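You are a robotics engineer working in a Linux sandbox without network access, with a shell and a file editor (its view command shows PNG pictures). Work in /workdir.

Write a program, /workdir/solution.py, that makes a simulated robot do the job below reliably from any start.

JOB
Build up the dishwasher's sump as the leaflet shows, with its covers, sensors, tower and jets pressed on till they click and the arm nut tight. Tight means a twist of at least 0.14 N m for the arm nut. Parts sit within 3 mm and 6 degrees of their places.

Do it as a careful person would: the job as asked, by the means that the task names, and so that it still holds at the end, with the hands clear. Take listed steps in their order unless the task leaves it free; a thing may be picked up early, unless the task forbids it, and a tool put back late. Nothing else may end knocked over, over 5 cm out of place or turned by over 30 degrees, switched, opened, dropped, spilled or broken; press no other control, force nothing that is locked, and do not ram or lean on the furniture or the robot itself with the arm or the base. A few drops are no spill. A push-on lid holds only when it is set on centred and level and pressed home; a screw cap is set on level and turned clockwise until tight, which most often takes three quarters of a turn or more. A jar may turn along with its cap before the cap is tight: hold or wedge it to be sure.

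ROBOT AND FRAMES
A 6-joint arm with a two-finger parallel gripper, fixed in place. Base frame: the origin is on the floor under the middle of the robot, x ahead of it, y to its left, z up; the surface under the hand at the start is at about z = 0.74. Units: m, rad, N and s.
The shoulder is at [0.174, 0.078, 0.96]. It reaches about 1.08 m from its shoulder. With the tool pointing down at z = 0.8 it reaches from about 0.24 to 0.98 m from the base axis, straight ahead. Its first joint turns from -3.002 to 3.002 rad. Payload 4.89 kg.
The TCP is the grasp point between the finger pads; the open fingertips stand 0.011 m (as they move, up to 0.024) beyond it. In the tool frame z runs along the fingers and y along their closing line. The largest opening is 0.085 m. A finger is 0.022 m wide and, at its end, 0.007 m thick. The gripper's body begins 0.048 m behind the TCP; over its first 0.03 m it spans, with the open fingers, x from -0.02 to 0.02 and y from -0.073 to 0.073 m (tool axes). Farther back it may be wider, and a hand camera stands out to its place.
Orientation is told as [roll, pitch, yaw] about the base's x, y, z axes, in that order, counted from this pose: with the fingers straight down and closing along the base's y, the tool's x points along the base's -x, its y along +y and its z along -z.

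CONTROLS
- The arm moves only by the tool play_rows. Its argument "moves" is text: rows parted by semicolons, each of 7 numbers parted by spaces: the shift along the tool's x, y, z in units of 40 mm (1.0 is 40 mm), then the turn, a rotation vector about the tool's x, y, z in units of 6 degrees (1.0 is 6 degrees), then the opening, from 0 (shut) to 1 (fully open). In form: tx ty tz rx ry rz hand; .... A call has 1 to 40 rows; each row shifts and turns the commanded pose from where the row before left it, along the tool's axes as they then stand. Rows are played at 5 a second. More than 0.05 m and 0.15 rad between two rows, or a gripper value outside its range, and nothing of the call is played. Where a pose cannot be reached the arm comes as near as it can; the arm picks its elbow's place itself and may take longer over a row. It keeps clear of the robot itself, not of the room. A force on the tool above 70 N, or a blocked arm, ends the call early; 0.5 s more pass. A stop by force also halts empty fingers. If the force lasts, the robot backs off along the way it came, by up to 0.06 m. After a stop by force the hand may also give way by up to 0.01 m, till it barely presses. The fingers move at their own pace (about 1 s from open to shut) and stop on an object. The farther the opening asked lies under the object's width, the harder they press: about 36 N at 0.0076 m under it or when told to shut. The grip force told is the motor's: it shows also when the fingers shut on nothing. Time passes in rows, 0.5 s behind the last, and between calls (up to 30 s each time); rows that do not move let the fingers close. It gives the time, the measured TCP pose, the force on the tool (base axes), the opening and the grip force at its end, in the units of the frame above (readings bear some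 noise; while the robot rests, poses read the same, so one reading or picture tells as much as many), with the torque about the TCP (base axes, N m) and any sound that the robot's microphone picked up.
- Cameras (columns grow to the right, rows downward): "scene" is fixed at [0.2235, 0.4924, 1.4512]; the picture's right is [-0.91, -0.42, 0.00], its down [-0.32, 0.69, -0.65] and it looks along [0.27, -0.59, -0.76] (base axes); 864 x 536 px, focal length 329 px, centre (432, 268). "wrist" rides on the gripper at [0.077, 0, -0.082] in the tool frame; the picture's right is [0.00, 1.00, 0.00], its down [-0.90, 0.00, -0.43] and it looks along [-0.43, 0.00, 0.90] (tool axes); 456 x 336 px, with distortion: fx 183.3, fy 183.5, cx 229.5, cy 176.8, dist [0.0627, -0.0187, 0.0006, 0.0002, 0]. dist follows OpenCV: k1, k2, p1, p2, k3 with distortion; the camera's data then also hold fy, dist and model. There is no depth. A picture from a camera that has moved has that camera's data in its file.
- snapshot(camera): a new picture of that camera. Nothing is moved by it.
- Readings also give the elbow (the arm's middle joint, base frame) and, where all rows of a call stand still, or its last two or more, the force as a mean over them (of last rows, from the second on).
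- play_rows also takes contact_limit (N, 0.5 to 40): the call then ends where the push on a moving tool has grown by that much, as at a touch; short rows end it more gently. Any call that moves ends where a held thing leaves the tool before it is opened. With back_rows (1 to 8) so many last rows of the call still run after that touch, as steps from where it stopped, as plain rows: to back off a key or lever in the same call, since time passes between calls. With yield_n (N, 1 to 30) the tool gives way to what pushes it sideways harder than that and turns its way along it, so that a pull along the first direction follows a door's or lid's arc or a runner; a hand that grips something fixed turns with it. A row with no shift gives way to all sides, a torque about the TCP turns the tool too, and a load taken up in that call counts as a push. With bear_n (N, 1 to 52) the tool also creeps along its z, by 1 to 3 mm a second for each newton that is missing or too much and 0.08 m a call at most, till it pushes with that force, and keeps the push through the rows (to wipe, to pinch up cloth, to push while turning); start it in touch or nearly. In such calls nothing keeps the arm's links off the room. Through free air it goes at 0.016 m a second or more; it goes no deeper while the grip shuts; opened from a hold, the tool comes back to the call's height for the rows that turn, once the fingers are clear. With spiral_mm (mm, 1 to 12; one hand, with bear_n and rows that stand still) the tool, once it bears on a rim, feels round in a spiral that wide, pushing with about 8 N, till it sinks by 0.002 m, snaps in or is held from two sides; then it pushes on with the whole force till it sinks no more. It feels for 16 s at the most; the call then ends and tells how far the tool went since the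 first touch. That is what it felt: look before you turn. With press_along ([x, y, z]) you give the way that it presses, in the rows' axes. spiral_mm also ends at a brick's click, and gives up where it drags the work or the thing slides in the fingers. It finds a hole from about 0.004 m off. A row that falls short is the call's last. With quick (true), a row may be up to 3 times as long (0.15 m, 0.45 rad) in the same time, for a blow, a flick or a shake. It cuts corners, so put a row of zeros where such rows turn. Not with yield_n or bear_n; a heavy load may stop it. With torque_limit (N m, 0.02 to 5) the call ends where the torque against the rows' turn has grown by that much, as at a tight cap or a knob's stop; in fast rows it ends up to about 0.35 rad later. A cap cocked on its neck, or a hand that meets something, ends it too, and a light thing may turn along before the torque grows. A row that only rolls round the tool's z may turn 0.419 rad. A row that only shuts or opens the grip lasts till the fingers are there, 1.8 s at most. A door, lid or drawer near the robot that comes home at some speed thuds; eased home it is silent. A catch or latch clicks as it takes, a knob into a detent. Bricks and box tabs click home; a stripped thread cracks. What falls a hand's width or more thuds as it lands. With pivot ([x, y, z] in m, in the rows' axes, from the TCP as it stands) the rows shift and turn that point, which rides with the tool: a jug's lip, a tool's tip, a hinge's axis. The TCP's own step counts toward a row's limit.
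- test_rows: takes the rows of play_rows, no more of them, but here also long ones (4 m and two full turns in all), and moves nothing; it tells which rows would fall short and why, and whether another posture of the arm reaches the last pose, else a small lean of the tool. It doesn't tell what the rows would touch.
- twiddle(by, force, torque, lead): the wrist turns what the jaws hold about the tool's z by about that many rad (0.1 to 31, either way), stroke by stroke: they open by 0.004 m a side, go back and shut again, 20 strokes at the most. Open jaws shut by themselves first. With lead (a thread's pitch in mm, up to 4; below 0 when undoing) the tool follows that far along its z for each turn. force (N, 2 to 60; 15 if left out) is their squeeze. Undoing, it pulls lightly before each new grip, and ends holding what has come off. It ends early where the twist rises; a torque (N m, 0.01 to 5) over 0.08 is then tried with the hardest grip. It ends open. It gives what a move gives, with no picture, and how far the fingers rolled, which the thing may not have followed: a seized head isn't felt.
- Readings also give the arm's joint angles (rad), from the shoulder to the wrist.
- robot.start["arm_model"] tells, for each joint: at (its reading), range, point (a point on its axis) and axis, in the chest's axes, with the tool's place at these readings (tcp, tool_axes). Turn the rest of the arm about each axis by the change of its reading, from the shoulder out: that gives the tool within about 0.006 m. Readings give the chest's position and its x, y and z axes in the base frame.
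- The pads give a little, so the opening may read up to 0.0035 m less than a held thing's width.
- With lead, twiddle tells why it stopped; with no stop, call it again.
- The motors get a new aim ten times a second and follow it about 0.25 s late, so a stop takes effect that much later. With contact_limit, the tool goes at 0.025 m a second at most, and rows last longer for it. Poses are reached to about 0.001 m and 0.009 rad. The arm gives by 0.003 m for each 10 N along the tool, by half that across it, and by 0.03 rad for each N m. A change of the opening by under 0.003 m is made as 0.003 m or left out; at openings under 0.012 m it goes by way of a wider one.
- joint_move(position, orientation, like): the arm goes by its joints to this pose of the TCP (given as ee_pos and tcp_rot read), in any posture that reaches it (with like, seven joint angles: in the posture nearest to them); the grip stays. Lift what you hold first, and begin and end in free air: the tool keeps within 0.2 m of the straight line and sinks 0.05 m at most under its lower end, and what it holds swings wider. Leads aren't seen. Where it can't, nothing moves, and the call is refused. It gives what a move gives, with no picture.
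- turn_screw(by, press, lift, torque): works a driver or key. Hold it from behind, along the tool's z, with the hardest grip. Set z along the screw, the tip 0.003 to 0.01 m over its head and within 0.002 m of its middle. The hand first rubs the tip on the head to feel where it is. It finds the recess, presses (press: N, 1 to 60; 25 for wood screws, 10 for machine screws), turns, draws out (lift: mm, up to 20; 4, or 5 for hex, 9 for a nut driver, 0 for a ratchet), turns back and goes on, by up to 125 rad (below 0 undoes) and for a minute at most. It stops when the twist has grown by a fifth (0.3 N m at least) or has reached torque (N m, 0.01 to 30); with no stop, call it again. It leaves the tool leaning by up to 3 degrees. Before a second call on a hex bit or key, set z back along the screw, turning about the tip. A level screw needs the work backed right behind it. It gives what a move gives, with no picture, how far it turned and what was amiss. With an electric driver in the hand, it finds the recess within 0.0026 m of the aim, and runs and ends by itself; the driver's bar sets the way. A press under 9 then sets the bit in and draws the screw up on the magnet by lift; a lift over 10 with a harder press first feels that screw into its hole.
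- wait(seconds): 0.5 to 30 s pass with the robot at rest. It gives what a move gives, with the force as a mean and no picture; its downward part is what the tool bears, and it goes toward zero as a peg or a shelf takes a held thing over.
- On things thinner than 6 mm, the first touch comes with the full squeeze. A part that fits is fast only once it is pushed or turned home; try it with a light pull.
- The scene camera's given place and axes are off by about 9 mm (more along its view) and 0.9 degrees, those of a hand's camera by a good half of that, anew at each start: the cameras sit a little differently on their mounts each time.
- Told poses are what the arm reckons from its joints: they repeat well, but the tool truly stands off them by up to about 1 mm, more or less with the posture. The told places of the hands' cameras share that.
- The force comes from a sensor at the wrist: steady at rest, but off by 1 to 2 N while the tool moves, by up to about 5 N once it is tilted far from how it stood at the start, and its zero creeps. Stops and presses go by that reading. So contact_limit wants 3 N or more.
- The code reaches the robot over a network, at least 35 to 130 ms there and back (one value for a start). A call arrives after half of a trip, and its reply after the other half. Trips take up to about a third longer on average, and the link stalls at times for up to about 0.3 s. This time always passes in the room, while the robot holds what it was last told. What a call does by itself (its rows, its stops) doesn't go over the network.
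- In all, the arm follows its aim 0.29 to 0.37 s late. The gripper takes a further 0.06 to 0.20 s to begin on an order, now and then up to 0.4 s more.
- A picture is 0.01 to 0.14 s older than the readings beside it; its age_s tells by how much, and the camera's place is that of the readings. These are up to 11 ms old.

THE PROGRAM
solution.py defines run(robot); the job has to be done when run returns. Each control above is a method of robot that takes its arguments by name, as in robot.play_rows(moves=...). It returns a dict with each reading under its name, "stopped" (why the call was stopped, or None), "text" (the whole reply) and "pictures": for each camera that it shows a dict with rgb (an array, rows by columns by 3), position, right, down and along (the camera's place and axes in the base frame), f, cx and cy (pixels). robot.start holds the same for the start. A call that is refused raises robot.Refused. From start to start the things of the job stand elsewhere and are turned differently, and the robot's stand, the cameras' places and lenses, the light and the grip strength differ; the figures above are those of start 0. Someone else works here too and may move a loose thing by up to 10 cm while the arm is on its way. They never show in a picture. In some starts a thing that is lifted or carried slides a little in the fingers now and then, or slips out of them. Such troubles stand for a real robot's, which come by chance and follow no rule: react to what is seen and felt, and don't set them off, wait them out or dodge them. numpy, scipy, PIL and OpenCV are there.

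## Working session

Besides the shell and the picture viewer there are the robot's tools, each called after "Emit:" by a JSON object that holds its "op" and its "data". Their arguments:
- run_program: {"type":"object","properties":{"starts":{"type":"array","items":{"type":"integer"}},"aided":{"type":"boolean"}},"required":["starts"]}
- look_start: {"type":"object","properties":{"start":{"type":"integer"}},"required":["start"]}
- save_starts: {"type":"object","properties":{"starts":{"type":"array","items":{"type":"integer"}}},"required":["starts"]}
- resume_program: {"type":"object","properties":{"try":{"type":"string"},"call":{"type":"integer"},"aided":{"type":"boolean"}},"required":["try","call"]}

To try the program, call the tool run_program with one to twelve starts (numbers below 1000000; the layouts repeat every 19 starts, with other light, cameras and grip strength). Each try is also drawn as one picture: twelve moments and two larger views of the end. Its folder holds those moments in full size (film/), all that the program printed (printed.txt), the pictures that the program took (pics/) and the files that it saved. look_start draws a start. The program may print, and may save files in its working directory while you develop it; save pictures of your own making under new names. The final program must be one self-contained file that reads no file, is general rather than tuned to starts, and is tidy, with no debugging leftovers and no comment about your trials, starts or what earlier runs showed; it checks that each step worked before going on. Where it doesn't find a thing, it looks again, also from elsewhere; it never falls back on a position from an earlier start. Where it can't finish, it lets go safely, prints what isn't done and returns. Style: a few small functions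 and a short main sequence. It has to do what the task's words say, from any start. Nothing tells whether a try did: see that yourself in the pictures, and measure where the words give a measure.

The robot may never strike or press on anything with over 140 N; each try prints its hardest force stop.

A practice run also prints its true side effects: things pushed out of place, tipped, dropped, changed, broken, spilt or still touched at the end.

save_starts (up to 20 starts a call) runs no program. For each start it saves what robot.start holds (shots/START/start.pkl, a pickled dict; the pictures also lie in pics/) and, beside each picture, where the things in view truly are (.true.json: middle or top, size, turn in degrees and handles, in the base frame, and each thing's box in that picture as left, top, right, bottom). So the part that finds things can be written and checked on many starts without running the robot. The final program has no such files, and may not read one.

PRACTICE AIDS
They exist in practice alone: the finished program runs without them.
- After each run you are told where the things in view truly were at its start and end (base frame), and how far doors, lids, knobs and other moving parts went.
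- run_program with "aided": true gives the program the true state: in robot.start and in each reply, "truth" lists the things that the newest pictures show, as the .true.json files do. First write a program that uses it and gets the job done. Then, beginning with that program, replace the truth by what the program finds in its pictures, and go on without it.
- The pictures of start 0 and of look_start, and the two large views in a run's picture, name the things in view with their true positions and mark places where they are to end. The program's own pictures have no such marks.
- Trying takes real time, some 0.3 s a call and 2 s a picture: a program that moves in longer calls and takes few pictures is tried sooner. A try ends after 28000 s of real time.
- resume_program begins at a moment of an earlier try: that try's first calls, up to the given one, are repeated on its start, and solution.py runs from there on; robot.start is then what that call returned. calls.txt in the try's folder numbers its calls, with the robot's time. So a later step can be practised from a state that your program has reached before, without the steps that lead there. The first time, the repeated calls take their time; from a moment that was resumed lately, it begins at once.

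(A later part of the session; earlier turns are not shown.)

```bash
cd /workdir; cat src/6_steps.py
```

```text
# ---------------------------------------------------------------- taking a part

def hunt(cell, part, near):
    """Looks for a part that is not where it was: first round that point, then all over the table."""
    box = cell.box()
    if near is not None:
        views = [cell.look_at(near[0] + x, near[1] + y, 0, 170) for x, y in ((-40, -50), (-40, 50))]
        if cell.identify(views, part, np.clip([near[:2] - 170, near[:2] + 170], *box)):
            return
    views = [cell.look_at(x, y, 0, 190) for x in (box[0, 0] + 110, box[0, 0] + 290) for y in np.linspace(*box[:, 1] + (130, -130), 5)]
    if not cell.identify(views, part, box):
        raise Trouble("it is nowhere to be seen")


def free_spots(cell, part):
    """Places on the bare table in front of the trays, the nearest first."""
    low, high = cell.box()
    spots = np.array(list(product(low[0] + np.array([40, 0]), np.arange(low[1] + 240, high[1] - 240, 50), [6])), float)
    spots = spots[distance(cell.standing(part), spots + (0, 0, 1e3)) > 0]
    room = np.min([np.hypot(*(spots - thing.place[:3, 3])[:, :2].T) - thing.shape.radius for thing in cell.standing(part)
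                   if thing not in cell.trays], 0)
    order = np.argsort(np.hypot(*(spots - part.place[:3, 3])[:, :2].T) + 50 * np.maximum(part.shape.radius + 45 - room, 0))
    return spots[order[:2], :2]


def goals_for(cell, part):
    """Where the part may go next, as (cost, place, home): its seat, or else a spot where it is better to take."""
    goals = [(0, cell.seat_of(part, turn), True) for turn in range(0, 360, part.period or 15)]
    rests = [(15, 0, 0)] + [(30, pitch, height) for pitch, height in part.shape.rests() if pitch < 120 and tilt(part.place) > 20]
    for (x, y), (cost, pitch, height), yaw in product(free_spots(cell, part), rests, range(0, 360, 30)):
        goals.append((cost, frame(x, y, height, yaw, pitch), False))
    return goals


def plan(cell, part, avoid):
    return choose_grip(part, cell.arm, cell.standing(part) + [cell.leaflet], goals_for(cell, part), avoid)


def look_closely(cell, part):
    """Corrects the places of the part and its neighbours from above; tells whether it was still where it had been."""
    arm, near = cell.arm, middle(part)
    views, guess = [cell.look()], frame(*near[:2], 0, heading(part.place))
    score, place = best_fit(views, part, guess, cell.ground(), 12, enough=0.7)
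    if score > POOR_MATCH and tilt(place) > 20:
        hover(cell, part, for_viewing(np.array([*near, arm.pose[3] - 70 * np.sign(arm.pose[3] + 0.1), 0])))
        views.append(cell.look())
        score, place = best_fit(views, part, guess, cell.ground(), 12, enough=0.7)
    print("  close", part.name, round(score, 2), place[:3, 3].round(1), round(heading(place), 1), round(tilt(place)), "shift", (middle(part, place) - middle(part)).round(1))  # dev
    if score < POOR_MATCH:
        if not cell.identify(views[-1:], part, np.clip([near[:2] - 130, near[:2] + 130], *cell.box())):
            hunt(cell, part, near)
        return False
    part.place = place
    for other in cell.standing(part):
        if other.seat and not other.fitted and np.linalg.norm(middle(other) - near) < 70:
            better = refine(views, other.shape, other.place, SLIDE)
            other.place = better if match(views, other, better) > CLEAR_MATCH else other.place
    return np.linalg.norm(middle(part) - near) < 3.5


def for_viewing(pose):
    """The pose with the camera no lower than the reach asks."""
    poses = [np.array([*pose[:4], lean]) for lean in np.linspace(max(pose[4], 0), pose[4], 5)]
    return next(filter(reachable, poses), pose)


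def clear_above(cell, part, pose):
    """The pose, raised till the fingers can open and shut freely over the part."""
    pose = raised(pose, top_of(part) + 35 + 0.1 * abs(pose[4]))
    while min(clearance(cell.standing(), pose, gap) for gap in (20, 45, 65, 85)) < 5:
        pose[2] += 4
    return pose


def hover(cell, part, pose):
    pose = clear_above(cell, part, pose)
    if apart(pose, cell.arm.pose).max() > 4:
        cell.travel(pose)


def approach(cell, part, avoid):
    """Hovers over the part until it is seen lying still under the hand; returns the grip for it."""
    for _ in range(6):
        grip = plan(cell, part, avoid) if tilt(part.place) < 20 else None
        cell.arm.opening = max(grip.opening, 45) if grip else FULL_GAP
        hover(cell, part, for_viewing(grip.pose if grip else np.array([*middle(part), 35, 0])))
        if look_closely(cell, part):
            grip = plan(cell, part, avoid)
            if not grip:
                raise Trouble("the hand has no room to take it")
            hover(cell, part, grip.pose)
            return grip
    raise Trouble("it does not stay where it was seen")


def holds(arm, part):
    return -4.2 < arm.gap - part.grip.width < 2.5


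def squeeze(arm, part):
    arm.grip(part.grip.width - (12 if part.clicks or part.name == NUT or part.shape.radius > 60 else 6))


def take(cell, part, grip):
    arm, part.grip = cell.arm, grip
    if arm.opening != grip.opening:
        arm.grip(grip.opening)
    for force in (6, 8):
        if not arm.feel_down(grip.pose, force) or arm.pose[2] < grip.pose[2] + 2:
            break
    else:
        raise Trouble("the fingers met something on the way down")
    squeeze(arm, part)
    if not holds(arm, part):
        raise Trouble("the fingers did not get hold of it")
    cell.held = part
    grip.hold[:3, 3] += (grip.pose[:3] - arm.pose[:3]) @ arm.tool[:3, :3] * (1, 0, 1)


def let_go(cell, part):
    """Opens the fingers a little and draws them up off the part."""
    arm = cell.arm
    part.place, cell.held = arm.tool @ part.grip.hold, None
    arm.ease()
    arm.grip(part.grip.width + 7)
    arm.move((clear_above(cell, part, arm.pose), SLOW))


# ---------------------------------------------------------------- fitting a part

def assembly(cell):
    """The shape of the sump with all that is on it."""
    prisms, holes = [cell.sump.shape.prisms], [cell.sump.shape.holes]
    for part in cell.parts:
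        if part.fitted:
            x, y, z = part.seat
            prisms.append(part.shape.prisms + (z, z, 0, x, y, 0, 0, 0))
            holes.append(part.shape.holes + (z, z, 0, x, y, 0, 0, 0))
    return Shape(np.vstack(prisms), np.vstack(holes))


def refit_sump(cell, view):
    """Corrects the place of the sump and of all on it; returns the change."""
    built = replace(cell.sump, shape=assembly(cell))
    place = refine([view], built.shape, scan([view], built, built.place, 4, 1)[1], SLIDE_AND_TURN)
    score = agreement([view], built.shape, place)[0]
    print("  sump", round(score, 2), (place[:2, 3] - built.place[:2, 3]).round(1), round(heading(place) - heading(built.place), 2))  # dev
    if score < 0.22:
        place = max(place, find_sump([view], built, place[:2, 3]), key=lambda place: agreement([view], built.shape, place)[0])
    change = place @ np.linalg.inv(built.place)
    for thing in [cell.sump] + [part for part in cell.parts if part.fitted]:
        thing.place = change @ thing.place
    return change


def check_hold(cell, view):
    """Sees whether the part still sits in the fingers as it was taken."""
    arm, part = cell.arm, cell.held
    if not holds(arm, part):
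        raise Trouble("it slipped out of the fingers")
    place = arm.tool @ part.grip.hold
    axes = arm.tool[:3, :3].T
    ways = np.array([(*axes[0], 0, 0, 0), (*axes[2], 0, 0, 0), (0, 0, 0, *axes[1])] + [(0, 0, 0, 0, 0, 1)] * bool(part.period))
    seen = refine([view], part.shape, scan([view], part, place, 8, 1, axes[[0, 2]])[1], ways)
    print("  hold", part.name, round(match([view], part, place), 2), round(match([view], part, seen), 2), ((middle(part, seen) - middle(part, place)) @ axes.T).round(1), round(tilt(seen), 1), round(wrap(heading(seen) - heading(place)), 1))  # dev
    view.cover(carry(place, part.shape.corners))


def bring_over_seat(cell, part, goal):
    """Carries the part over its seat and finds that anew; returns the seat's place."""
    for _ in range(3):
        cell.travel(for_viewing(pose_of(goal @ np.linalg.inv(part.grip.hold))))
        view, before = cell.look(), goal
        check_hold(cell, view)
        goal = refit_sump(cell, view) @ goal
        if part.name.endswith("jet"):
            rotor = cell.part(SPRAY_ARM)
            tries = [scan([view], rotor, turned(rotor.place, yaw), 2, 1) for yaw in range(-20, 21)]
            rotor.place = refine([view], rotor.shape, max(tries, key=lambda found: found[0])[1], SLIDE_AND_TURN)
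            skew = wrap(heading(rotor.place) - heading(cell.sump.place), 180)
            stud = frame(*rotor.place[:2, 3], 0, heading(cell.sump.place) + skew) @ frame(*part.seat)
            print("  stud", round(skew, 2), (stud[:2, 3] - goal[:2, 3]).round(1))  # dev
            goal[:2, 3] = stud[:2, 3]
        if np.linalg.norm(goal[:3, 3] - before[:3, 3]) < 6:
            return goal
    raise Trouble("the sump does not stay where it was seen")


def lower(cell, part, goal):
    """Lowers the held part onto the goal by touch, trying round about where it catches on a rim."""
    arm = cell.arm
    pose, guided = pose_of(goal @ np.linalg.inv(part.grip.hold)), part.entry - goal[2, 3]
    if abs(pose[4] - arm.pose[4]) > 3:
        cell.travel(pose)
    height, bottom = pose[2] + guided + 5, pose[2] + (-3 if part.clicks or part.name == NUT else 0.7)
    for shift in ROUND_ABOUT:
        aim = np.array([*carry(frame(*pose[:4]), np.array([*shift, 0])), *pose[3:]])
        arm.move(*[(raised(arm.pose, height), SLOW)] * int(arm.pose[2] < height), (raised(aim, height), SLOW))
        for force in (5, 8, 12):
            touched = arm.feel_down(raised(aim, bottom), force)
            print("  lowered", part.name, shift, force, round(arm.pose[2] - pose[2], 1))  # dev
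            if not touched or arm.pose[2] < pose[2] + 2.2:
                break
        if part.clicks and arm.pose[2] < pose[2] + guided - 1:
            arm.press(25)
        if arm.clicked or arm.pose[2] < pose[2] + np.clip(guided - 4, 2.2, 6):
            return
        height = arm.pose[2] + 3.5
    raise Trouble("it does not go down into its place")


def push_home(cell, part):
    """Presses on the top of the part, or of what is on it, with the shut fingers; tells whether it clicked."""
    arm, nut = cell.arm, cell.part(NUT)
    cap = nut if part.name == TOWER and nut.fitted else part
    top = np.array([*cap.place[:2, 3], top_of(cap) + finger_reach(0)])
    poses = [np.array([*top, yaw, 0]) for yaw in arm.pose[3] + np.array([0, 45, -45, 90, -90, 180])]
    pose = min(filter(reachable, poses), key=lambda pose: tightness(clearance(cell.standing(cap), pose, 0)))
    arm.opening, arm.clicked = 0, False
    cell.travel(raised(pose, pose[2] + 14))
    arm.feel_down(raised(pose, pose[2] - 4))
    if arm.pose[2] > pose[2] - 3.5:
        arm.press(58)
    print("  pushed", part.name, round(arm.pose[2] - pose[2], 1), arm.clicked)  # dev
    arm.move((clear_above(cell, cap, pose), SLOW))
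    return arm.clicked


def mend(cell):
    """Presses home again what was heard to pop off: the tower first, then the parts nearest to the hand."""
    arm = cell.arm
    for _ in range(3):
        if arm.popped:
            arm.popped = False
            suspects = [part for part in cell.parts if part.fitted and part.clicks]
            suspects.sort(key=lambda part: np.linalg.norm(middle(part) - arm.pose[:3]) * (part.name != TOWER))
            if not any(push_home(cell, part) for part in suspects):
                print("Something popped, but nothing clicked when it was pressed.")


def tighten(arm, nut):
    """Screws the held nut down, stroke by stroke, until it is tight."""
    zero, lowest = arm.twist, arm.pose[2] - 10.5
    arm.play([arm.row(roll=23)] * int((160 - arm.joints[-1]) // 23), bear_n=4, torque_limit=0.15)
    for _ in range(12):
        while (arm.stopped or abs(arm.twist - zero) > 0.1) and abs(arm.twist - zero) < 0.24 and arm.joints[-1] < 155:
            arm.play([arm.row(roll=3)] * 2)
        if abs(arm.twist - zero) >= 0.24:
            return
        if arm.popped:
            arm.clicked = False
            arm.press(45)
            arm.popped = not arm.clicked
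        arm.grip(nut.grip.width + 10)
        arm.play([arm.row(roll=-23)] * int((arm.joints[-1] + 165) // 23))
        zero = arm.twist
        squeeze(arm, nut)
        sink = np.clip((arm.pose[2] - lowest) / 13, 0, 23 / 180)
        arm.play([arm.row((0, 0, -sink), 23)] * 13, torque_limit=0.15)
    raise Failure("the nut does not come tight")


def sits_right(cell, part, doubt):
    """Looks whether the part is in its seat and turned the right way; in doubt, only a clear sight will do."""
    view = cell.look()
    seat = min((cell.seat_of(part, turn) for turn in range(0, 360, part.period or 360)),
               key=lambda seat: abs(wrap(heading(seat) - heading(part.place))))
    tries = [scan([view], part, turned(seat, yaw), 4, 1) for yaw in (range(-12, 13, 3) if part.period else [0])]
    place = refine([view], part.shape, max(tries, key=lambda found: found[0])[1], SLIDE_AND_TURN if part.period else SLIDE)
    score, off = match([view], part, place), change_between(seat, place)
    print("  seated", part.name, round(score, 2), off[[0, 1, 5]].round(1), doubt)  # dev
    right = np.hypot(*off[:2]) < 2.4 and abs(off[5]) < 4.2
    right = right and score > 0.33 if doubt else score > 0.12 and (right or score < 0.45)
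    part.place = turned(seat, off[5]) if right else place
    return right


def fit(cell, part, goal):
    """Sets the held part into its seat and makes it fast there."""
    arm = cell.arm
    goal = bring_over_seat(cell, part, goal)
    arm.clicked = False
    lower(cell, part, goal)
    if part.name == NUT:
        cell.held = None
        tighten(arm, part)
    let_go(cell, part)
    if part.name == NUT:
        part.fitted = True
    elif part.clicks and arm.clicked:
        part.place, part.fitted = goal, True
    else:
        settle(cell, part, part.place[2, 3] > goal[2, 3] + 2.5)


def settle(cell, part, doubt):
    """Counts the part as fitted if it is seen in its seat and, where it has to, clicks home there."""
    if not sits_right(cell, part, doubt and not part.clicks):
        raise Trouble("it does not sit right")
    if part.clicks and not push_home(cell, part):
        raise Trouble("it does not click home")
    part.fitted = True


def set_aside(cell, part, goal):
    pose = pose_of(goal @ np.linalg.inv(part.grip.hold))
    cell.travel(pose)
    cell.arm.move((raised(pose, pose[2] + 12), SLOW))
    cell.arm.feel_down(raised(pose, pose[2] - 4), 4)
    let_go(cell, part)
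    part.place = goal


def recover(cell):
    """Gets the hand free and empty after a step that failed."""
    arm, part = cell.arm, cell.held
    arm.ease()
    if part and holds(arm, part):
        part.place = arm.tool @ part.grip.hold
        return set_aside(cell, part, frame(*free_spots(cell, part)[0], 0, heading(part.place)))
    if part:
        part.place, cell.held = None, None
    arm.grip(max(arm.opening, arm.gap + 6))
    arm.move((raised(arm.pose, arm.pose[2] + 30), SLOW))


def install(cell, part):
    """Takes the part and fits it, trying anew after whatever goes wrong."""
    avoid, near = [], None
    for _ in range(8):
        grip = None
        try:
            if near is not None:
                recover(cell)
            if part.place is None:
                hunt(cell, part, near)
            near = None
            grip = approach(cell, part, avoid)
            print("  grip", part.name, grip.pose.round(1), grip.opening, grip.home, pose_of(grip.goal @ np.linalg.inv(grip.hold)).round(), grip.hold[:3, 3].round(1))  # dev
            take(cell, part, grip)
            (fit if grip.home else set_aside)(cell, part, grip.goal)
        except Trouble as trouble:
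            print(f"{part.name}: {trouble}")
            avoid += [grip.pose[3]] if grip and not cell.held else []
            near = cell.arm.pose[:3]
        if part.fitted:
            return mend(cell)
    raise Failure(f"the {part.name} could not be fitted")


def run(robot):
    cell = Cell(robot)
    try:
        survey(cell)
        for part in cell.parts:
            install(cell, part)
        print("The sump is built up.")
    except (Trouble, Failure, robot.Refused) as trouble:
        print(f"Stopped: {trouble}. Not fitted: {', '.join(part.name for part in cell.parts if not part.fitted)}.")
    with suppress(Trouble, robot.Refused):
        recover(cell)
        cell.arm.move((raised(cell.arm.pose, max(cell.arm.pose[2], 230)), 2 * SLOW))
```

```bash
cd /workdir; cat src/1_shapes.py src/1b_parts.py src/4_plan.py src/5_cell.py
```

```text
# ---------------------------------------------------------------- shapes

def outline(radius, x=0.0, y=0.0, long=0.0, wide=0.0, taper=0.0):
    """Points and outward normals round a rectangle with rounded corners."""
    count = 4 * int(1.85 * np.sqrt(radius))
    turn = (np.arange(count) + 0.5) * 2 * np.pi / max(count, 1)
    normals = [np.c_[np.cos(turn), np.sin(turn)]]
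    points = [np.sign(normals[0]) * (long, wide) + radius * normals[0]]
    for axis, (half, other) in enumerate(((long, wide), (wide, long))):
        count = int(min(half / 1.5, 8 + half / 10))
        for sign in (-1, 1):
            run = ((np.arange(count) + 0.5) / max(count, 1) * 2 - 1) * half
            points.append(np.roll(np.c_[run, np.full(count, sign * (other + radius))], axis, 1))
            normals.append(np.roll(np.tile((0, sign), (count, 1)), axis, 1))
    points = np.vstack(points)
    points[:, 1] -= np.sign(points[:, 1]) * taper * np.minimum(abs(points[:, 0]), long)
    return points + (x, y), np.vstack(normals)


def level(points, z):
    return np.c_[points, np.full(len(points), float(z))]


def plan_distance(prisms, points):
    """Distance, seen from above, of points (..., 1 or prisms, 2) from each prism."""
    _, _, radius, x, y, long, wide, taper = prisms.T
    run = abs(points[..., 0] - x)
    a, b = run - long, abs(points[..., 1] - y) - wide + taper * np.minimum(run, long)
    return np.hypot(np.maximum(a, 0), np.maximum(b, 0)) + np.minimum(np.maximum(a, b), 0) - radius


def prism_distance(prisms, points):
    flat, z = plan_distance(prisms, points[..., None, :2]), points[..., 2:]
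    upright = np.maximum(z - prisms[:, 1], prisms[:, 0] - z)
    return np.hypot(np.maximum(flat, 0), np.maximum(upright, 0)) + np.minimum(np.maximum(flat, upright), 0)


class Shape:
    """Upright prisms (bottom, top, *outline), with holes of the same form sunk into them."""

    def __init__(self, prisms, holes=()):
        self.prisms, self.holes = (np.array([(*row, 0, 0, 0, 0, 0)[:8] for row in rows], float).reshape(-1, 8)
                                   for rows in (prisms, holes))
        self.height = self.prisms[:, 1].max()
        self.walls = [(outline(*prism[2:])[0], *prism[:2]) for prism in self.prisms]
        self.corners = np.vstack([level(points, z) for points, *ends in self.walls for z in ends])
        self.radius = np.hypot(*self.corners[:, :2].T).max()
        self.middle = np.array([0, 0, np.average(self.prisms[:, :2].mean(1), weights=[
            (top - bottom) * cv2.contourArea(cv2.convexHull(rim.astype(np.float32))) for rim, bottom, top in self.walls])])
        points, tangents, probes = [], [], []
        loops = [(prism[i], prism[2:], 0.4, 0.3 - 0.6 * i) for prism in self.prisms for i in (0, 1)]
        loops += [(z, hole[2:], 0, 0.3 if z else -0.3) for hole in self.holes for z in hole[:2] if z in (0, hole[1])]
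        for z, size, out, up in loops:
            rim, normals = outline(*size)
            free = prism_distance(self.prisms, level(rim + out * normals, z + up)).min(-1) > 0
            points.append(level(rim, z)[free])
            tangents.append(level(normals[:, ::-1] * (-1, 1), 0)[free])
            probes.append(level(rim + out * normals, z - up if out and z in (0, self.height) else z + up)[free])
        self.points, self.tangents, self.probes = np.vstack(points), np.vstack(tangents), np.vstack(probes)

    def distance(self, points):
        distance = prism_distance(self.prisms, points).min(-1)
        for hole in self.holes:
            distance = np.maximum(distance, -prism_distance((hole + (0, 9, 0, 0, 0, 0, 0, 0))[None], points)[..., 0])
        return distance

    def rests(self):
        """The ways that it can rest other than upright, as (pitch, height of its origin)."""
        if self.radius > 60:
            return [(180, self.height)]
        profile = [(sign * (r + max(long, wide)), z) for *ends, r, _, _, long, wide, _ in self.prisms for z in ends for sign in (-1, 1)]
        hull, found = cv2.convexHull(np.float32(profile))[:, 0], []
        for a, b in zip(hull, np.roll(hull, -1, 0)):
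            pitch = np.degrees(np.arctan2(b[1] - a[1], b[0] - a[0])) if a[1] != b[1] else 180 * (a[1] > 0)
            weight = (self.middle[1:] - a) @ (b - a) / ((b - a) @ (b - a))
            if pitch > 0 and 0 < weight < 1 and np.hypot(*(b - a)) > 0.3 * max(self.height, self.radius):
                found.append((pitch, a @ (np.sin(np.radians(pitch)), -np.cos(np.radians(pitch)))))
        return found

    def hides(self, points, eye):
        """Whether the shape stands between each point and the eye."""
        rays = (eye - points)[:, None]
        ends = (self.prisms[:, :2].T[:, None] - points[:, 2:]) / (rays[..., 2] + 1e-9)
        near, far = np.maximum(ends.min(0), 0), np.minimum(ends.max(0), 1)
        closest = ((self.prisms[:, 3:5] - points[:, None, :2]) * rays[..., :2]).sum(-1) / (rays[..., :2] ** 2).sum(-1)
        along = np.stack([near, far, np.clip(closest, near, far)])[..., None]
        return ((plan_distance(self.prisms, points[:, None, :2] + along * rays[..., :2]).min(0) < 0) & (near < far)).any(1)

    def edges(self, eye):
        """Points and directions of the edges that the eye sees."""
        points, tangents, probes = [self.points], [self.tangents], [self.probes]
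        for rim, bottom, top in self.walls:
            heights = np.linspace(bottom, top, int(min((top - bottom) / 3, 8)) + 2)[1:-1]
            middle, ahead = rim.mean(0), rim.mean(0) - eye[:2]
            if len(heights) and np.hypot(*ahead) > 1.3 * np.hypot(*(rim - middle).T).max():
                bearing = (rim - eye[:2]) @ (-ahead[1], ahead[0]) / ((rim - eye[:2]) @ ahead)
                for side in rim[[bearing.argmin(), bearing.argmax()]]:
                    out = (side - middle) * 0.5 / np.hypot(*(side - middle))
                    points.append(np.c_[np.tile(side, (len(heights), 1)), heights])
                    tangents.append(np.tile((0, 0, 1), (len(heights), 1)))
                    probes.append(points[-1] + (*out, 0))
        seen = ~self.hides(np.vstack(probes), eye)
        return np.vstack(points)[seen], np.vstack(tangents)[seen]


def finger_reach(gap):
    """How far the fingertips stand beyond the TCP."""
    return np.interp(gap, (0, 20, 40, 60, 85), (24, 24.1, 22.4, 18.7, 11))


def finger_blocks(gap):
    """Convex pieces of both fingers in the tool frame, each as two rectangles (x, inner y, outer y, z)."""
    half, tip = gap / 2, finger_reach(gap)
    pad, base = (11, half, half + 7, tip), (11, half, half + 14, tip - 37)
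    joint, palm = (19, half + 6, half + 27, tip - 50), (20, 10, 48 + 0.3 * gap, -58)
    return [np.array([(x * sign, y * side, z) for x, *span, z in piece for sign in (-1, 1) for y in span])
            for side in (-1, 1) for piece in ((pad, base), (base, joint), (joint, palm))]



# ---------------------------------------------------------------- what the leaflet shows

@dataclass(eq=False)
class Thing:
    name: str
    shape: Shape
    colour: str = None
    seat: tuple = None      # where its foot belongs, in the sump's axes
    entry: float = 0.0      # the height at which its foot meets what guides it there
    band: tuple = None      # the fingers take it between these heights, over this width, this far off its middle
    period: int = 0         # it looks the same after this turn; 0 if it is round
    skews: tuple = None     # the hand's turns against it that give a grip; None for any
    clicks: bool = False
    bare: float = 0.0       # below this height it doesn't have its colour
    propped: float = 0.0    # it may lie this high on a rack
    place: np.ndarray = None
    grip: object = None     # how it is held while it is carried
    fitted: bool = False

    @cached_property
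    def inner(self):
        """Points just inside the coloured part of a small thing."""
        points = self.shape.corners[(self.shape.corners[:, 2] >= self.bare) & (self.shape.radius < 30)]
        return (0.7 * points + 0.3 * points.mean(0))[::1 + len(points) // 30] if len(points) else points


def sump():
    prisms = [(0, 7.5, 0, 0, 0, 135, 102.5), (7.5, 20, 30, 2.3, 1.8, 92, 63.5), (20, 55, 33.9, -76), (20, 39, 32.5),
              (20, 32, 35.7), (20, 40, 18.7, 88, -48), (20, 32, 22.5, 88, -48), (20, 40, 12, 100, 30),
              (20, 32, 16.3, 100, 30), (20, 32, 11.8, 5, -72), (20, 32, 7.8, -60, -72), (20, 55, 3.5, 36, 70)]
    holes = [(20, 55, 29.9, -76), (20, 39, 29.1), (20, 40, 16, 88, -48), (20, 40, 9.5, 100, 30),
             (20, 32, 8.6, 5, -72), (20, 32, 4.7, -60, -72)]
    return Thing("sump", Shape(prisms, holes), "dark", period=360)


def parts():
    """The loose parts in the leaflet's order."""
    blades = [(19, 27.5, 4), (19, 27.5, 0, 0, 0, 13, 1.2), (19, 27.5, 0, 0, 0, 1.2, 13)]
    jet = Shape([(0, 13, 7.5)], [(9, 13, 2.1), (0, 9, 4.3)])
    return [
        Thing("flood float", Shape([(0, 19.3, 20)], [(0, 19.3, 4.5)]), "yellow", (36, 70, 20), 55, (5, 19.3, 40, 0)),
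        Thing("drain rotor", Shape([(0, 17, 8), (17, 19, 13.5), *blades]), "white", (88, -48, 20), 40,
              (21.2, 27.5, 26.5, 0), 90, (0, 90, 180, 270), bare=17),
        Thing("check valve", Shape([(0, 26, 8.7)]), "red", (100, 30, 20), 40, (21, 26, 17.4, 0)),
        Thing("float stop", Shape([(0, 14, 8.3)], [(0, 10, 3.8)]), "white", (36, 70, 45), 55, (3, 14, 16.6, 0), clicks=True),
        Thing("drain cover", Shape([(0, 21, 22.5)], [(0, 18, 19)]), "white", (88, -48, 32), 48, (5, 21, 45, 0), clicks=True),
        Thing("valve cap", Shape([(0, 19.7, 16)], [(0, 17, 12.3)]), "black", (100, 30, 32), 46, (5, 19.7, 32, 0), clicks=True),
        Thing("heat probe", Shape([(0, 10, 4.3), (10, 28, 7)]), "green", (-60, -72, 22.3), 32, (14, 28, 14, 0),
              clicks=True, bare=10),
        Thing("soil sensor", Shape([(0, 11, 8), (11, 27.3, 11.3)], [(27, 27.3, 7)]), "orange", (5, -72, 21), 32,
              (14, 27.3, 22.6, 0), clicks=True),
        Thing("diverter gear", Shape([(0, 9, 9.6)], [(0, 9, 4)]), "black", (0, 0, 20), 41, (2, 9, 19, 0)),
        Thing("diverter disc", Shape([(0, 4, 27.5), (4, 14, 7.8)], [(1, 4, 5.8, 18), (1, 4, 5.8, -11.6, 13.8), (1, 14, 3.3)]),
              "blue", (0, 0, 29), 41, (6, 14, 15.8, 0), 360),
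        Thing("spray tower", Shape([(0, 17.5, 36.5), (17.5, 22, 17.2), (22, 56, 12.75), (56, 88.4, 5.75)]), "grey",
              (0, 0, 32), 44, (32, 56, 25.5, 0), clicks=True),
        Thing("fine filter", Shape([(0, 49, 29)], [(2, 49, 25.8)]), "dark", (-76, 0, 20), 55, (37, 49, 58, 0)),
        Thing("flat screen", Shape([(0, 2, 0, 0, 0, 75, 43), (2, 13, 33.5, -34), (2, 13, 17.2, 42)],
                                   [(1, 13, 30, -34), (1, 13, 13.3, 42)]), "grey", (-42, 0, 55), 121,
              (4, 13, 67, -34), 360, propped=8),
        Thing("coarse filter", Shape([(0, 26, 24), (26, 29, 29), (29, 43.5, 0, 0, 0, 23, 3)], [(28, 29, 22.5)]), "blue",
              (-76, 0, 43), 69, (32, 43.5, 6, 0), 180, (0, 180)),
        Thing("arm bearing", Shape([(0, 6, 12.8)], [(0, 6, 6.3)]), "white", (0, 0, 88), 121, (1.5, 6, 25.6, 0)),
        Thing("spray arm", Shape([(0, 16.3, 21.7), (0, 14, 10, 0, 0, 130, 8, 0.05), (14, 22, 4, 122), (14, 22, 4, -122)],
                                 [(0, 16.3, 6.5)]), "white", (0, 0, 94), 121, (3, 16.3, 43.6, 0), 180, (0, 15, -15, 180, 165, 195)),
        Thing("arm nut", Shape([(0, 15.3, 14.8)], [(0, 12, 6.2)]), "black", (0, 0, 120.5), 121, (3, 15.3, 29.8, 0)),
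        Thing("first end jet", jet, "red", (122, 0, 108.3), 116, (3, 13, 15, 0), clicks=True),
        Thing("second end jet", jet, "red", (-122, 0, 108.3), 116, (3, 13, 15, 0), clicks=True),
    ]


def tray():
    return Thing("tray", Shape([(0, 12, 13, 0, 0, 137, 117)], [(4, 12, 10.5, 0, 0, 137, 117)]), "pale blue", period=180)


def holders():
    """The two sockets that one of the trays has, in that tray's axes."""
    return Thing("holders", Shape([(4, 15, 7.8, -55, -93), (4, 15, 11.8, -55, -35)],
                                  [(4, 15, 4.7, -55, -93), (4, 15, 8.6, -55, -35)]))


# ---------------------------------------------------------------- choosing a grip

@dataclass
class Grip:
    pose: np.ndarray        # of the hand as it shuts
    width: float            # of the part between the fingers
    opening: float          # on the way down
    hold: np.ndarray        # the part's place in the tool frame
    goal: np.ndarray        # where the part is carried to
    home: bool              # whether that is its seat


@lru_cache
def hand_balls(gap):
    """Balls (x, y, z, radius) in the tool frame that fill the hand."""
    balls = [(x, y, -48, 0) for x in (-20, -7, 7, 20) for y in (-20, -7, 7, 20)]
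    balls += [(0, 0, -105, 44), (0, 0, -150, 46), (86, 0, -91, 22), (58, 0, -100, 22), (-47, 0, -102, 24)]
    for i, block in enumerate(finger_blocks(gap)):
        low, high, counts = block[0:4], block[4:8], (9, 3, 11) if i % 3 == 0 else (5, 3, 4)
        for x, y, z in product(*(np.linspace(0, 1, count) for count in counts)):
            balls.append((*np.outer((1 - x, x), (1 - y, y)).ravel() @ (low + z * (high - low)), 1.5 * (i % 3 > 0)))
    return np.array(balls)


def clearance(things, pose, gap):
    """The room between the hand and the things, a little generous from above."""
    balls = hand_balls(gap)
    centres = np.vstack([carry(hand_frame(pose), balls[:, :3]), posture(pose)[3]]) + (0, 0, 1.5)
    radii = np.append(balls[:, 3], (62, 62, 66))
    room = (centres[:, 2] - radii).min()
    for thing in things:
        local = carry(np.linalg.inv(thing.place), centres)
        near = (np.hypot(*local[:, :2].T) - radii < thing.shape.radius + 6) & (local[:, 2] - radii < thing.shape.height + 6)
        if near.any():
            room = min(room, (thing.shape.distance(local[near]) - radii[near]).min())
    return room


def tightness(room):
    return max(0.0, 2.8 - room) ** 2 + 0.3 * max(0.0, 5 - room) + 40 * (room < 0.4)


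def cheapest(options, extra):
    """Of options (cost, ...), the least total and its outcome, where extra tells (further cost, outcome) for one."""
    best = np.inf, None
    for cost, *option in sorted(options, key=lambda option: option[0]):
        if cost >= best[0]:
            break
        more, outcome = extra(*option)
        if cost + more < best[0]:
            best = cost + more, outcome
    return best


def grip_pose(part, yaw, lean, share, offset):
    """The hand's pose with that share of the part's band on the pads, so far off their middle, and the width there."""
    bottom, top, width, aside = part.band
    turn, length = hand_frame((0, 0, 0, yaw, lean))[:3, :3], share * (top - bottom)
    along = abs(turn[:, 2] @ part.place[:3, 2])
    depth = length / 2 * along + 4.5 * (1 - along ** 2)
    centre = carry(part.place, np.array([aside, 0, top - length / 2]))
    if abs(turn[:, 1] @ part.place[:3, 2]) > 0.5:
        span = (carry(part.place, part.shape.corners) - centre) @ turn[:, 1]
        centre, width = centre + turn[:, 1] * (span.max() + span.min()) / 2, np.ptp(span)
    return np.array([*centre - turn @ (offset, 0, finger_reach(width) - depth), yaw, lean]), width


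def grip_options(part, arm, avoid):
    """Ways to take the part, as (cost, yaw, lean, share, offset); a lying part may also be taken by its ends."""
    upright, lying = tilt(part.place) < 20, 20 < tilt(part.place) < 160
    skews = (0, 180) if lying else part.skews or range(0, 360, 15)
    ways = list(product(skews, range(-40, 41, 10) if upright else range(-45, 61, 5))) + [(90, 0), (-90, 0)] * int(lying)
    for (skew, lean), share, offset in product(ways, (1, 0.7, 0.45), (0, 3.5, -3.5, 7, -7)):
        yaw = wrap(skew + heading(part.place) * (lying or bool(part.skews)))
        cost = abs(wrap(yaw - arm.pose[3])) / 90 + abs(yaw) / 180 + abs(offset) * 0.4 + (1 - share) * 6
        cost += max(0.1 * lean, -0.2 * lean) * upright + 6 * sum(abs(wrap(yaw - tried, 180)) < 20 for tried in avoid)
        yield cost, yaw, lean, share, offset


def choose_grip(part, arm, things, goals, avoid):
    """The best way to take the part and set it at one of the goals (cost, place, home), clear of the things."""
    known = {}

    def set_down_cost(pose, gap, goal, home):
        if not reachable(pose) or not -46 < pose[4] < 61:
            return np.inf, None
        key = tuple(pose.round(1))
        if key not in known:
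            known[key] = tightness(clearance(things, pose, gap))
        return known[key], (goal, home)

    def grip_cost(yaw, lean, share, offset):
        pose, width = grip_pose(part, yaw, lean, share, offset)
        narrow, wide = round(width + 6), min(round(width + 13), FULL_GAP)
        if narrow > FULL_GAP or not reachable(pose) or not reachable(raised(pose, pose[2] + 60)):
            return np.inf, None
        tight = tightness(clearance(things + [part], pose, narrow))
        if tight > 40:
            return np.inf, None
        hold, options = np.linalg.inv(hand_frame(pose)) @ part.place, []
        for cost, goal, home in goals:
            tool, screwed = goal @ np.linalg.inv(hold), home and part.name == NUT
            if abs(tool[2, 1]) < 0.02 and not (screwed and (lean or offset)):
                put = pose_of(tool)
                roll = abs(posture(put)[2] + 150) / 30 if screwed else abs(wrap(put[3] - yaw)) / 120 + abs(put[3]) / 240
                options.append((cost + roll, put, narrow, goal, home))
        cost, outcome = cheapest(options, set_down_cost)
        roomy = tightness(clearance(things + [part], pose, wide)) < tight + 1.5
        return tight + cost + 1.5 * (not roomy), outcome and Grip(pose, width, wide if roomy else narrow, hold, *outcome)

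    return cheapest(grip_options(part, arm, avoid), grip_cost)[1]


# ---------------------------------------------------------------- the work place

class Cell:
    """The arm, its camera and what is known of the things on the table."""

    def __init__(self, robot):
        self.robot, self.arm = robot, Arm(robot)
        self.mount, self.gain = np.zeros(6), np.ones(3)
        self.sump, self.parts = sump(), parts()
        self.trays, self.fixtures, self.leaflet, self.held = [], [], None, None

    def standing(self, but=None):
        """All that stands on the table at a known place."""
        return [thing for thing in [self.sump, *self.trays, *self.fixtures, *self.parts]
                if thing.place is not None and thing not in (but, self.held)]

    def ground(self):
        return [self.sump, *self.trays, *(part for part in self.parts if part.fitted)]

    def seat_of(self, part, turn=0.0):
        return self.sump.place @ frame(*part.seat, turn)

    def look(self):
        picture = self.robot.snapshot(camera="wrist")["pictures"]["wrist"]
        return View(picture, self.arm.tool, self.arm.gap, self.mount, self.gain)

    def part(self, name):
        return next(part for part in self.parts if part.name == name)

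    def safe_height(self, pose):
        """The height at which the hand and its load pass over all that stands on the way to the pose."""
        arm, load, way = self.arm, self.held, np.linspace(self.arm.pose, pose, 25)
        balls = np.vstack([hand_balls(round(gap))[::2] for gap in (arm.gap, arm.opening)]
                          + ([level(carry(load.grip.hold, load.shape.corners), 0)] if load else []))
        points = np.array([carry(hand_frame((0, 0, 0, 0, lean)), balls[:, :3]) for lean in way[::6, 4]])
        sweep, drop = np.hypot(points[..., 0], points[..., 1]) + balls[:, 3] + 40, balls[:, 3] - points[..., 2]
        height = 32 + drop.max()
        for thing in self.standing():
            corners = carry(thing.place, thing.shape.corners)
            away = np.hypot(*(way[:, :2] - corners.mean(0)[:2]).T).min() - np.hypot(*(corners - corners.mean(0))[:, :2].T).max()
            height = max(height, corners[:, 2].max() + drop[sweep > away].max(initial=-np.inf))
        return height + 12

    def travel(self, pose):
        """Goes to the pose over all that stands by the way; with a load it stays that high above it."""
        arm, height = self.arm, self.safe_height(pose)
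        if not self.held and apart(pose, arm.pose)[[0, 1, 3, 4]].max() < 4:
            return arm.move((pose, SLOW))
        legs = [(raised(arm.pose, min(height, arm.pose[2] + 24)), SLOW), (raised(arm.pose, height), FAST)]
        legs = legs * int(arm.pose[2] < height) + [(raised(pose, max(height, pose[2])), FAST)]
        arm.move(*legs, *[(pose, SLOW)] * int(pose[2] < height and not self.held))

    def look_at(self, x, y, yaw, back):
        """A picture with the fingers pointing at this place from so far, leaning as far as the reach asks."""
        self.arm.opening = FULL_GAP
        poses = [np.array([*carry(frame(x, y, 0, yaw, -lean), np.array([0, 0, back])), yaw, -lean]) for lean in range(0, 31, 5)]
        self.travel(next(filter(reachable, poses), within_reach(poses[-1])))
        return self.look()

    def box(self):
        """The corners of the stretch of table where parts may be."""
        middles = np.array([tray.place[:2, 3] for tray in self.trays])
        return np.array([middles.min(0) - (280, 320), middles.max(0) + (175, 320)])

    def identify(self, views, part, box, least=POOR_MATCH):
        """Gives the part the place in the box that looks most like it; tells whether there is one."""
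        others = [thing for thing in self.standing(part) if thing in self.parts]
        fits = [(score, place) for score, place in search(views, part, box, self.ground(), others)
                if score > least and distance([self.leaflet], middle(part, place) + (0, 0, 20)) > 0]
        part.place = fits[0][1] if fits else None
        print("  identify", part.name, [(round(s, 2), p[:3, 3].round().tolist(), round(tilt(p))) for s, p in fits])  # dev
        return bool(fits)


def find_sump(views, thing, near):
    places = [frame(near[0] + x, near[1] + y, 0, yaw) for x in (-70, 0, 70) for y in (-70, 0, 70) for yaw in range(0, 360, 6)]
    best = max((scan(views, thing, place, 39, 3) for place in places), key=lambda found: found[0])[1]
    return refine(views, thing.shape, best, SLIDE_AND_TURN)


def find_trays(cell):
    """Finds both trays from high up; returns the pictures."""
    views = []
    for x, y in ((600, 220), (560, 0), (560, 440), (450, 220)):
        cell.arm.move((np.array([x, y, 360, 0, -12.0]), FAST))
        views.append(cell.look())
        table = np.median(views[0].rgb[10:150].reshape(-1, 3), 0) / WOOD
        views[-1].balance(table.mean() / table)
        cell.trays = []
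        for _ in range(2):
            fits = search(views, tray(), np.array([(350, -550), (1100, 950)]), [], cell.trays)
            if fits and fits[0][0] > POOR_MATCH:
                cell.trays.append(replace(tray(), place=fits[0][1]))
        if len(cell.trays) == 2:
            return views
    raise Trouble("the trays were not found")


def calibrate_on_sump(cell, guess):
    """Fits the camera's mount and white balance to the sump, from four sides; tells whether the sump was there."""
    views = []
    for x, y, yaw in ((0, 10, 90), (20, 70, 0), (20, -70, 0), (0, -10, -90)):
        cell.arm.move((np.array([guess[0, 3] + x, guess[1, 3] + y, 140, yaw, 0]), FAST))
        views.append(cell.look())
    cell.sump.place, cell.mount = calibrate(views, cell.sump, guess)
    deck = carry(cell.sump.place, level(np.array(list(product(range(-90, 70, 8), (-52, 48, 55, 80)))), 20))
    grey = np.median(np.vstack([sample(view.rgb, view.project(deck))[view.shows(deck)] for view in views]), 0)
    cell.gain = grey.mean() / grey
    print("  calibrated", cell.mount.round(2), cell.sump.place[:2, 3].round(1), heading(cell.sump.place).round(1), [round(agreement([v], cell.sump.shape, cell.sump.place)[0], 2) for v in views])  # dev
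    return min(agreement([view], cell.sump.shape, cell.sump.place)[0] for view in views) > 0.25


def tray_views(cell):
    views, between = [], np.mean([tray.place[:2, 3] for tray in cell.trays], 0)
    for tray in sorted(cell.trays, key=lambda tray: -tray.place[1, 3]):
        x, y = tray.place[:2, 3]
        out = np.sign(y - between[1])
        views += [cell.look_at(x + dx, y + out * dy, 0, 165) for dx, dy in ((-60, -60), (40, 20), (-40, 170))]
    return views


def survey(cell):
    """Finds the trays, the sump, the leaflet and the loose parts."""
    for _ in range(3):
        views = find_trays(cell)
        between = np.mean([tray.place[:2, 3] for tray in cell.trays], 0)
        if calibrate_on_sump(cell, find_sump(views, cell.sump, between - (30, 0))):
            break
    else:
        raise Trouble("the sump was not found")
    wall = Shape([(0, 310, 0, 50, 0, 50, abs(cell.trays[0].place[1, 3] - between[1]))])
    cell.leaflet = Thing("leaflet", wall, place=frame(between[0] + 172, between[1], 0, 0, 15))
    views = tray_views(cell)
    for tray in cell.trays:
        tray.place = refine(views, tray.shape, scan(views, tray, tray.place, 20, 2)[1], SLIDE_AND_TURN)
    sockets = holders()
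    sockets.place = max((turned(tray.place, yaw) for tray in cell.trays for yaw in (0, 180)),
                        key=lambda place: agreement(views, sockets.shape, place)[0])
    cell.fixtures = [sockets]
    print("  trays", [(t.place[:2, 3].round(1).tolist(), round(heading(t.place), 1)) for t in cell.trays + [sockets]])  # dev
    identify_all(cell, views)


def identify_all(cell, views):
    """Places first the parts that are plain to see, the large before the small, and then the rest."""
    for least, part in product((0.45, POOR_MATCH), sorted(cell.parts, key=lambda part: -part.shape.radius)):
        if part.place is None:
            cell.identify(views, part, cell.box(), least)
```

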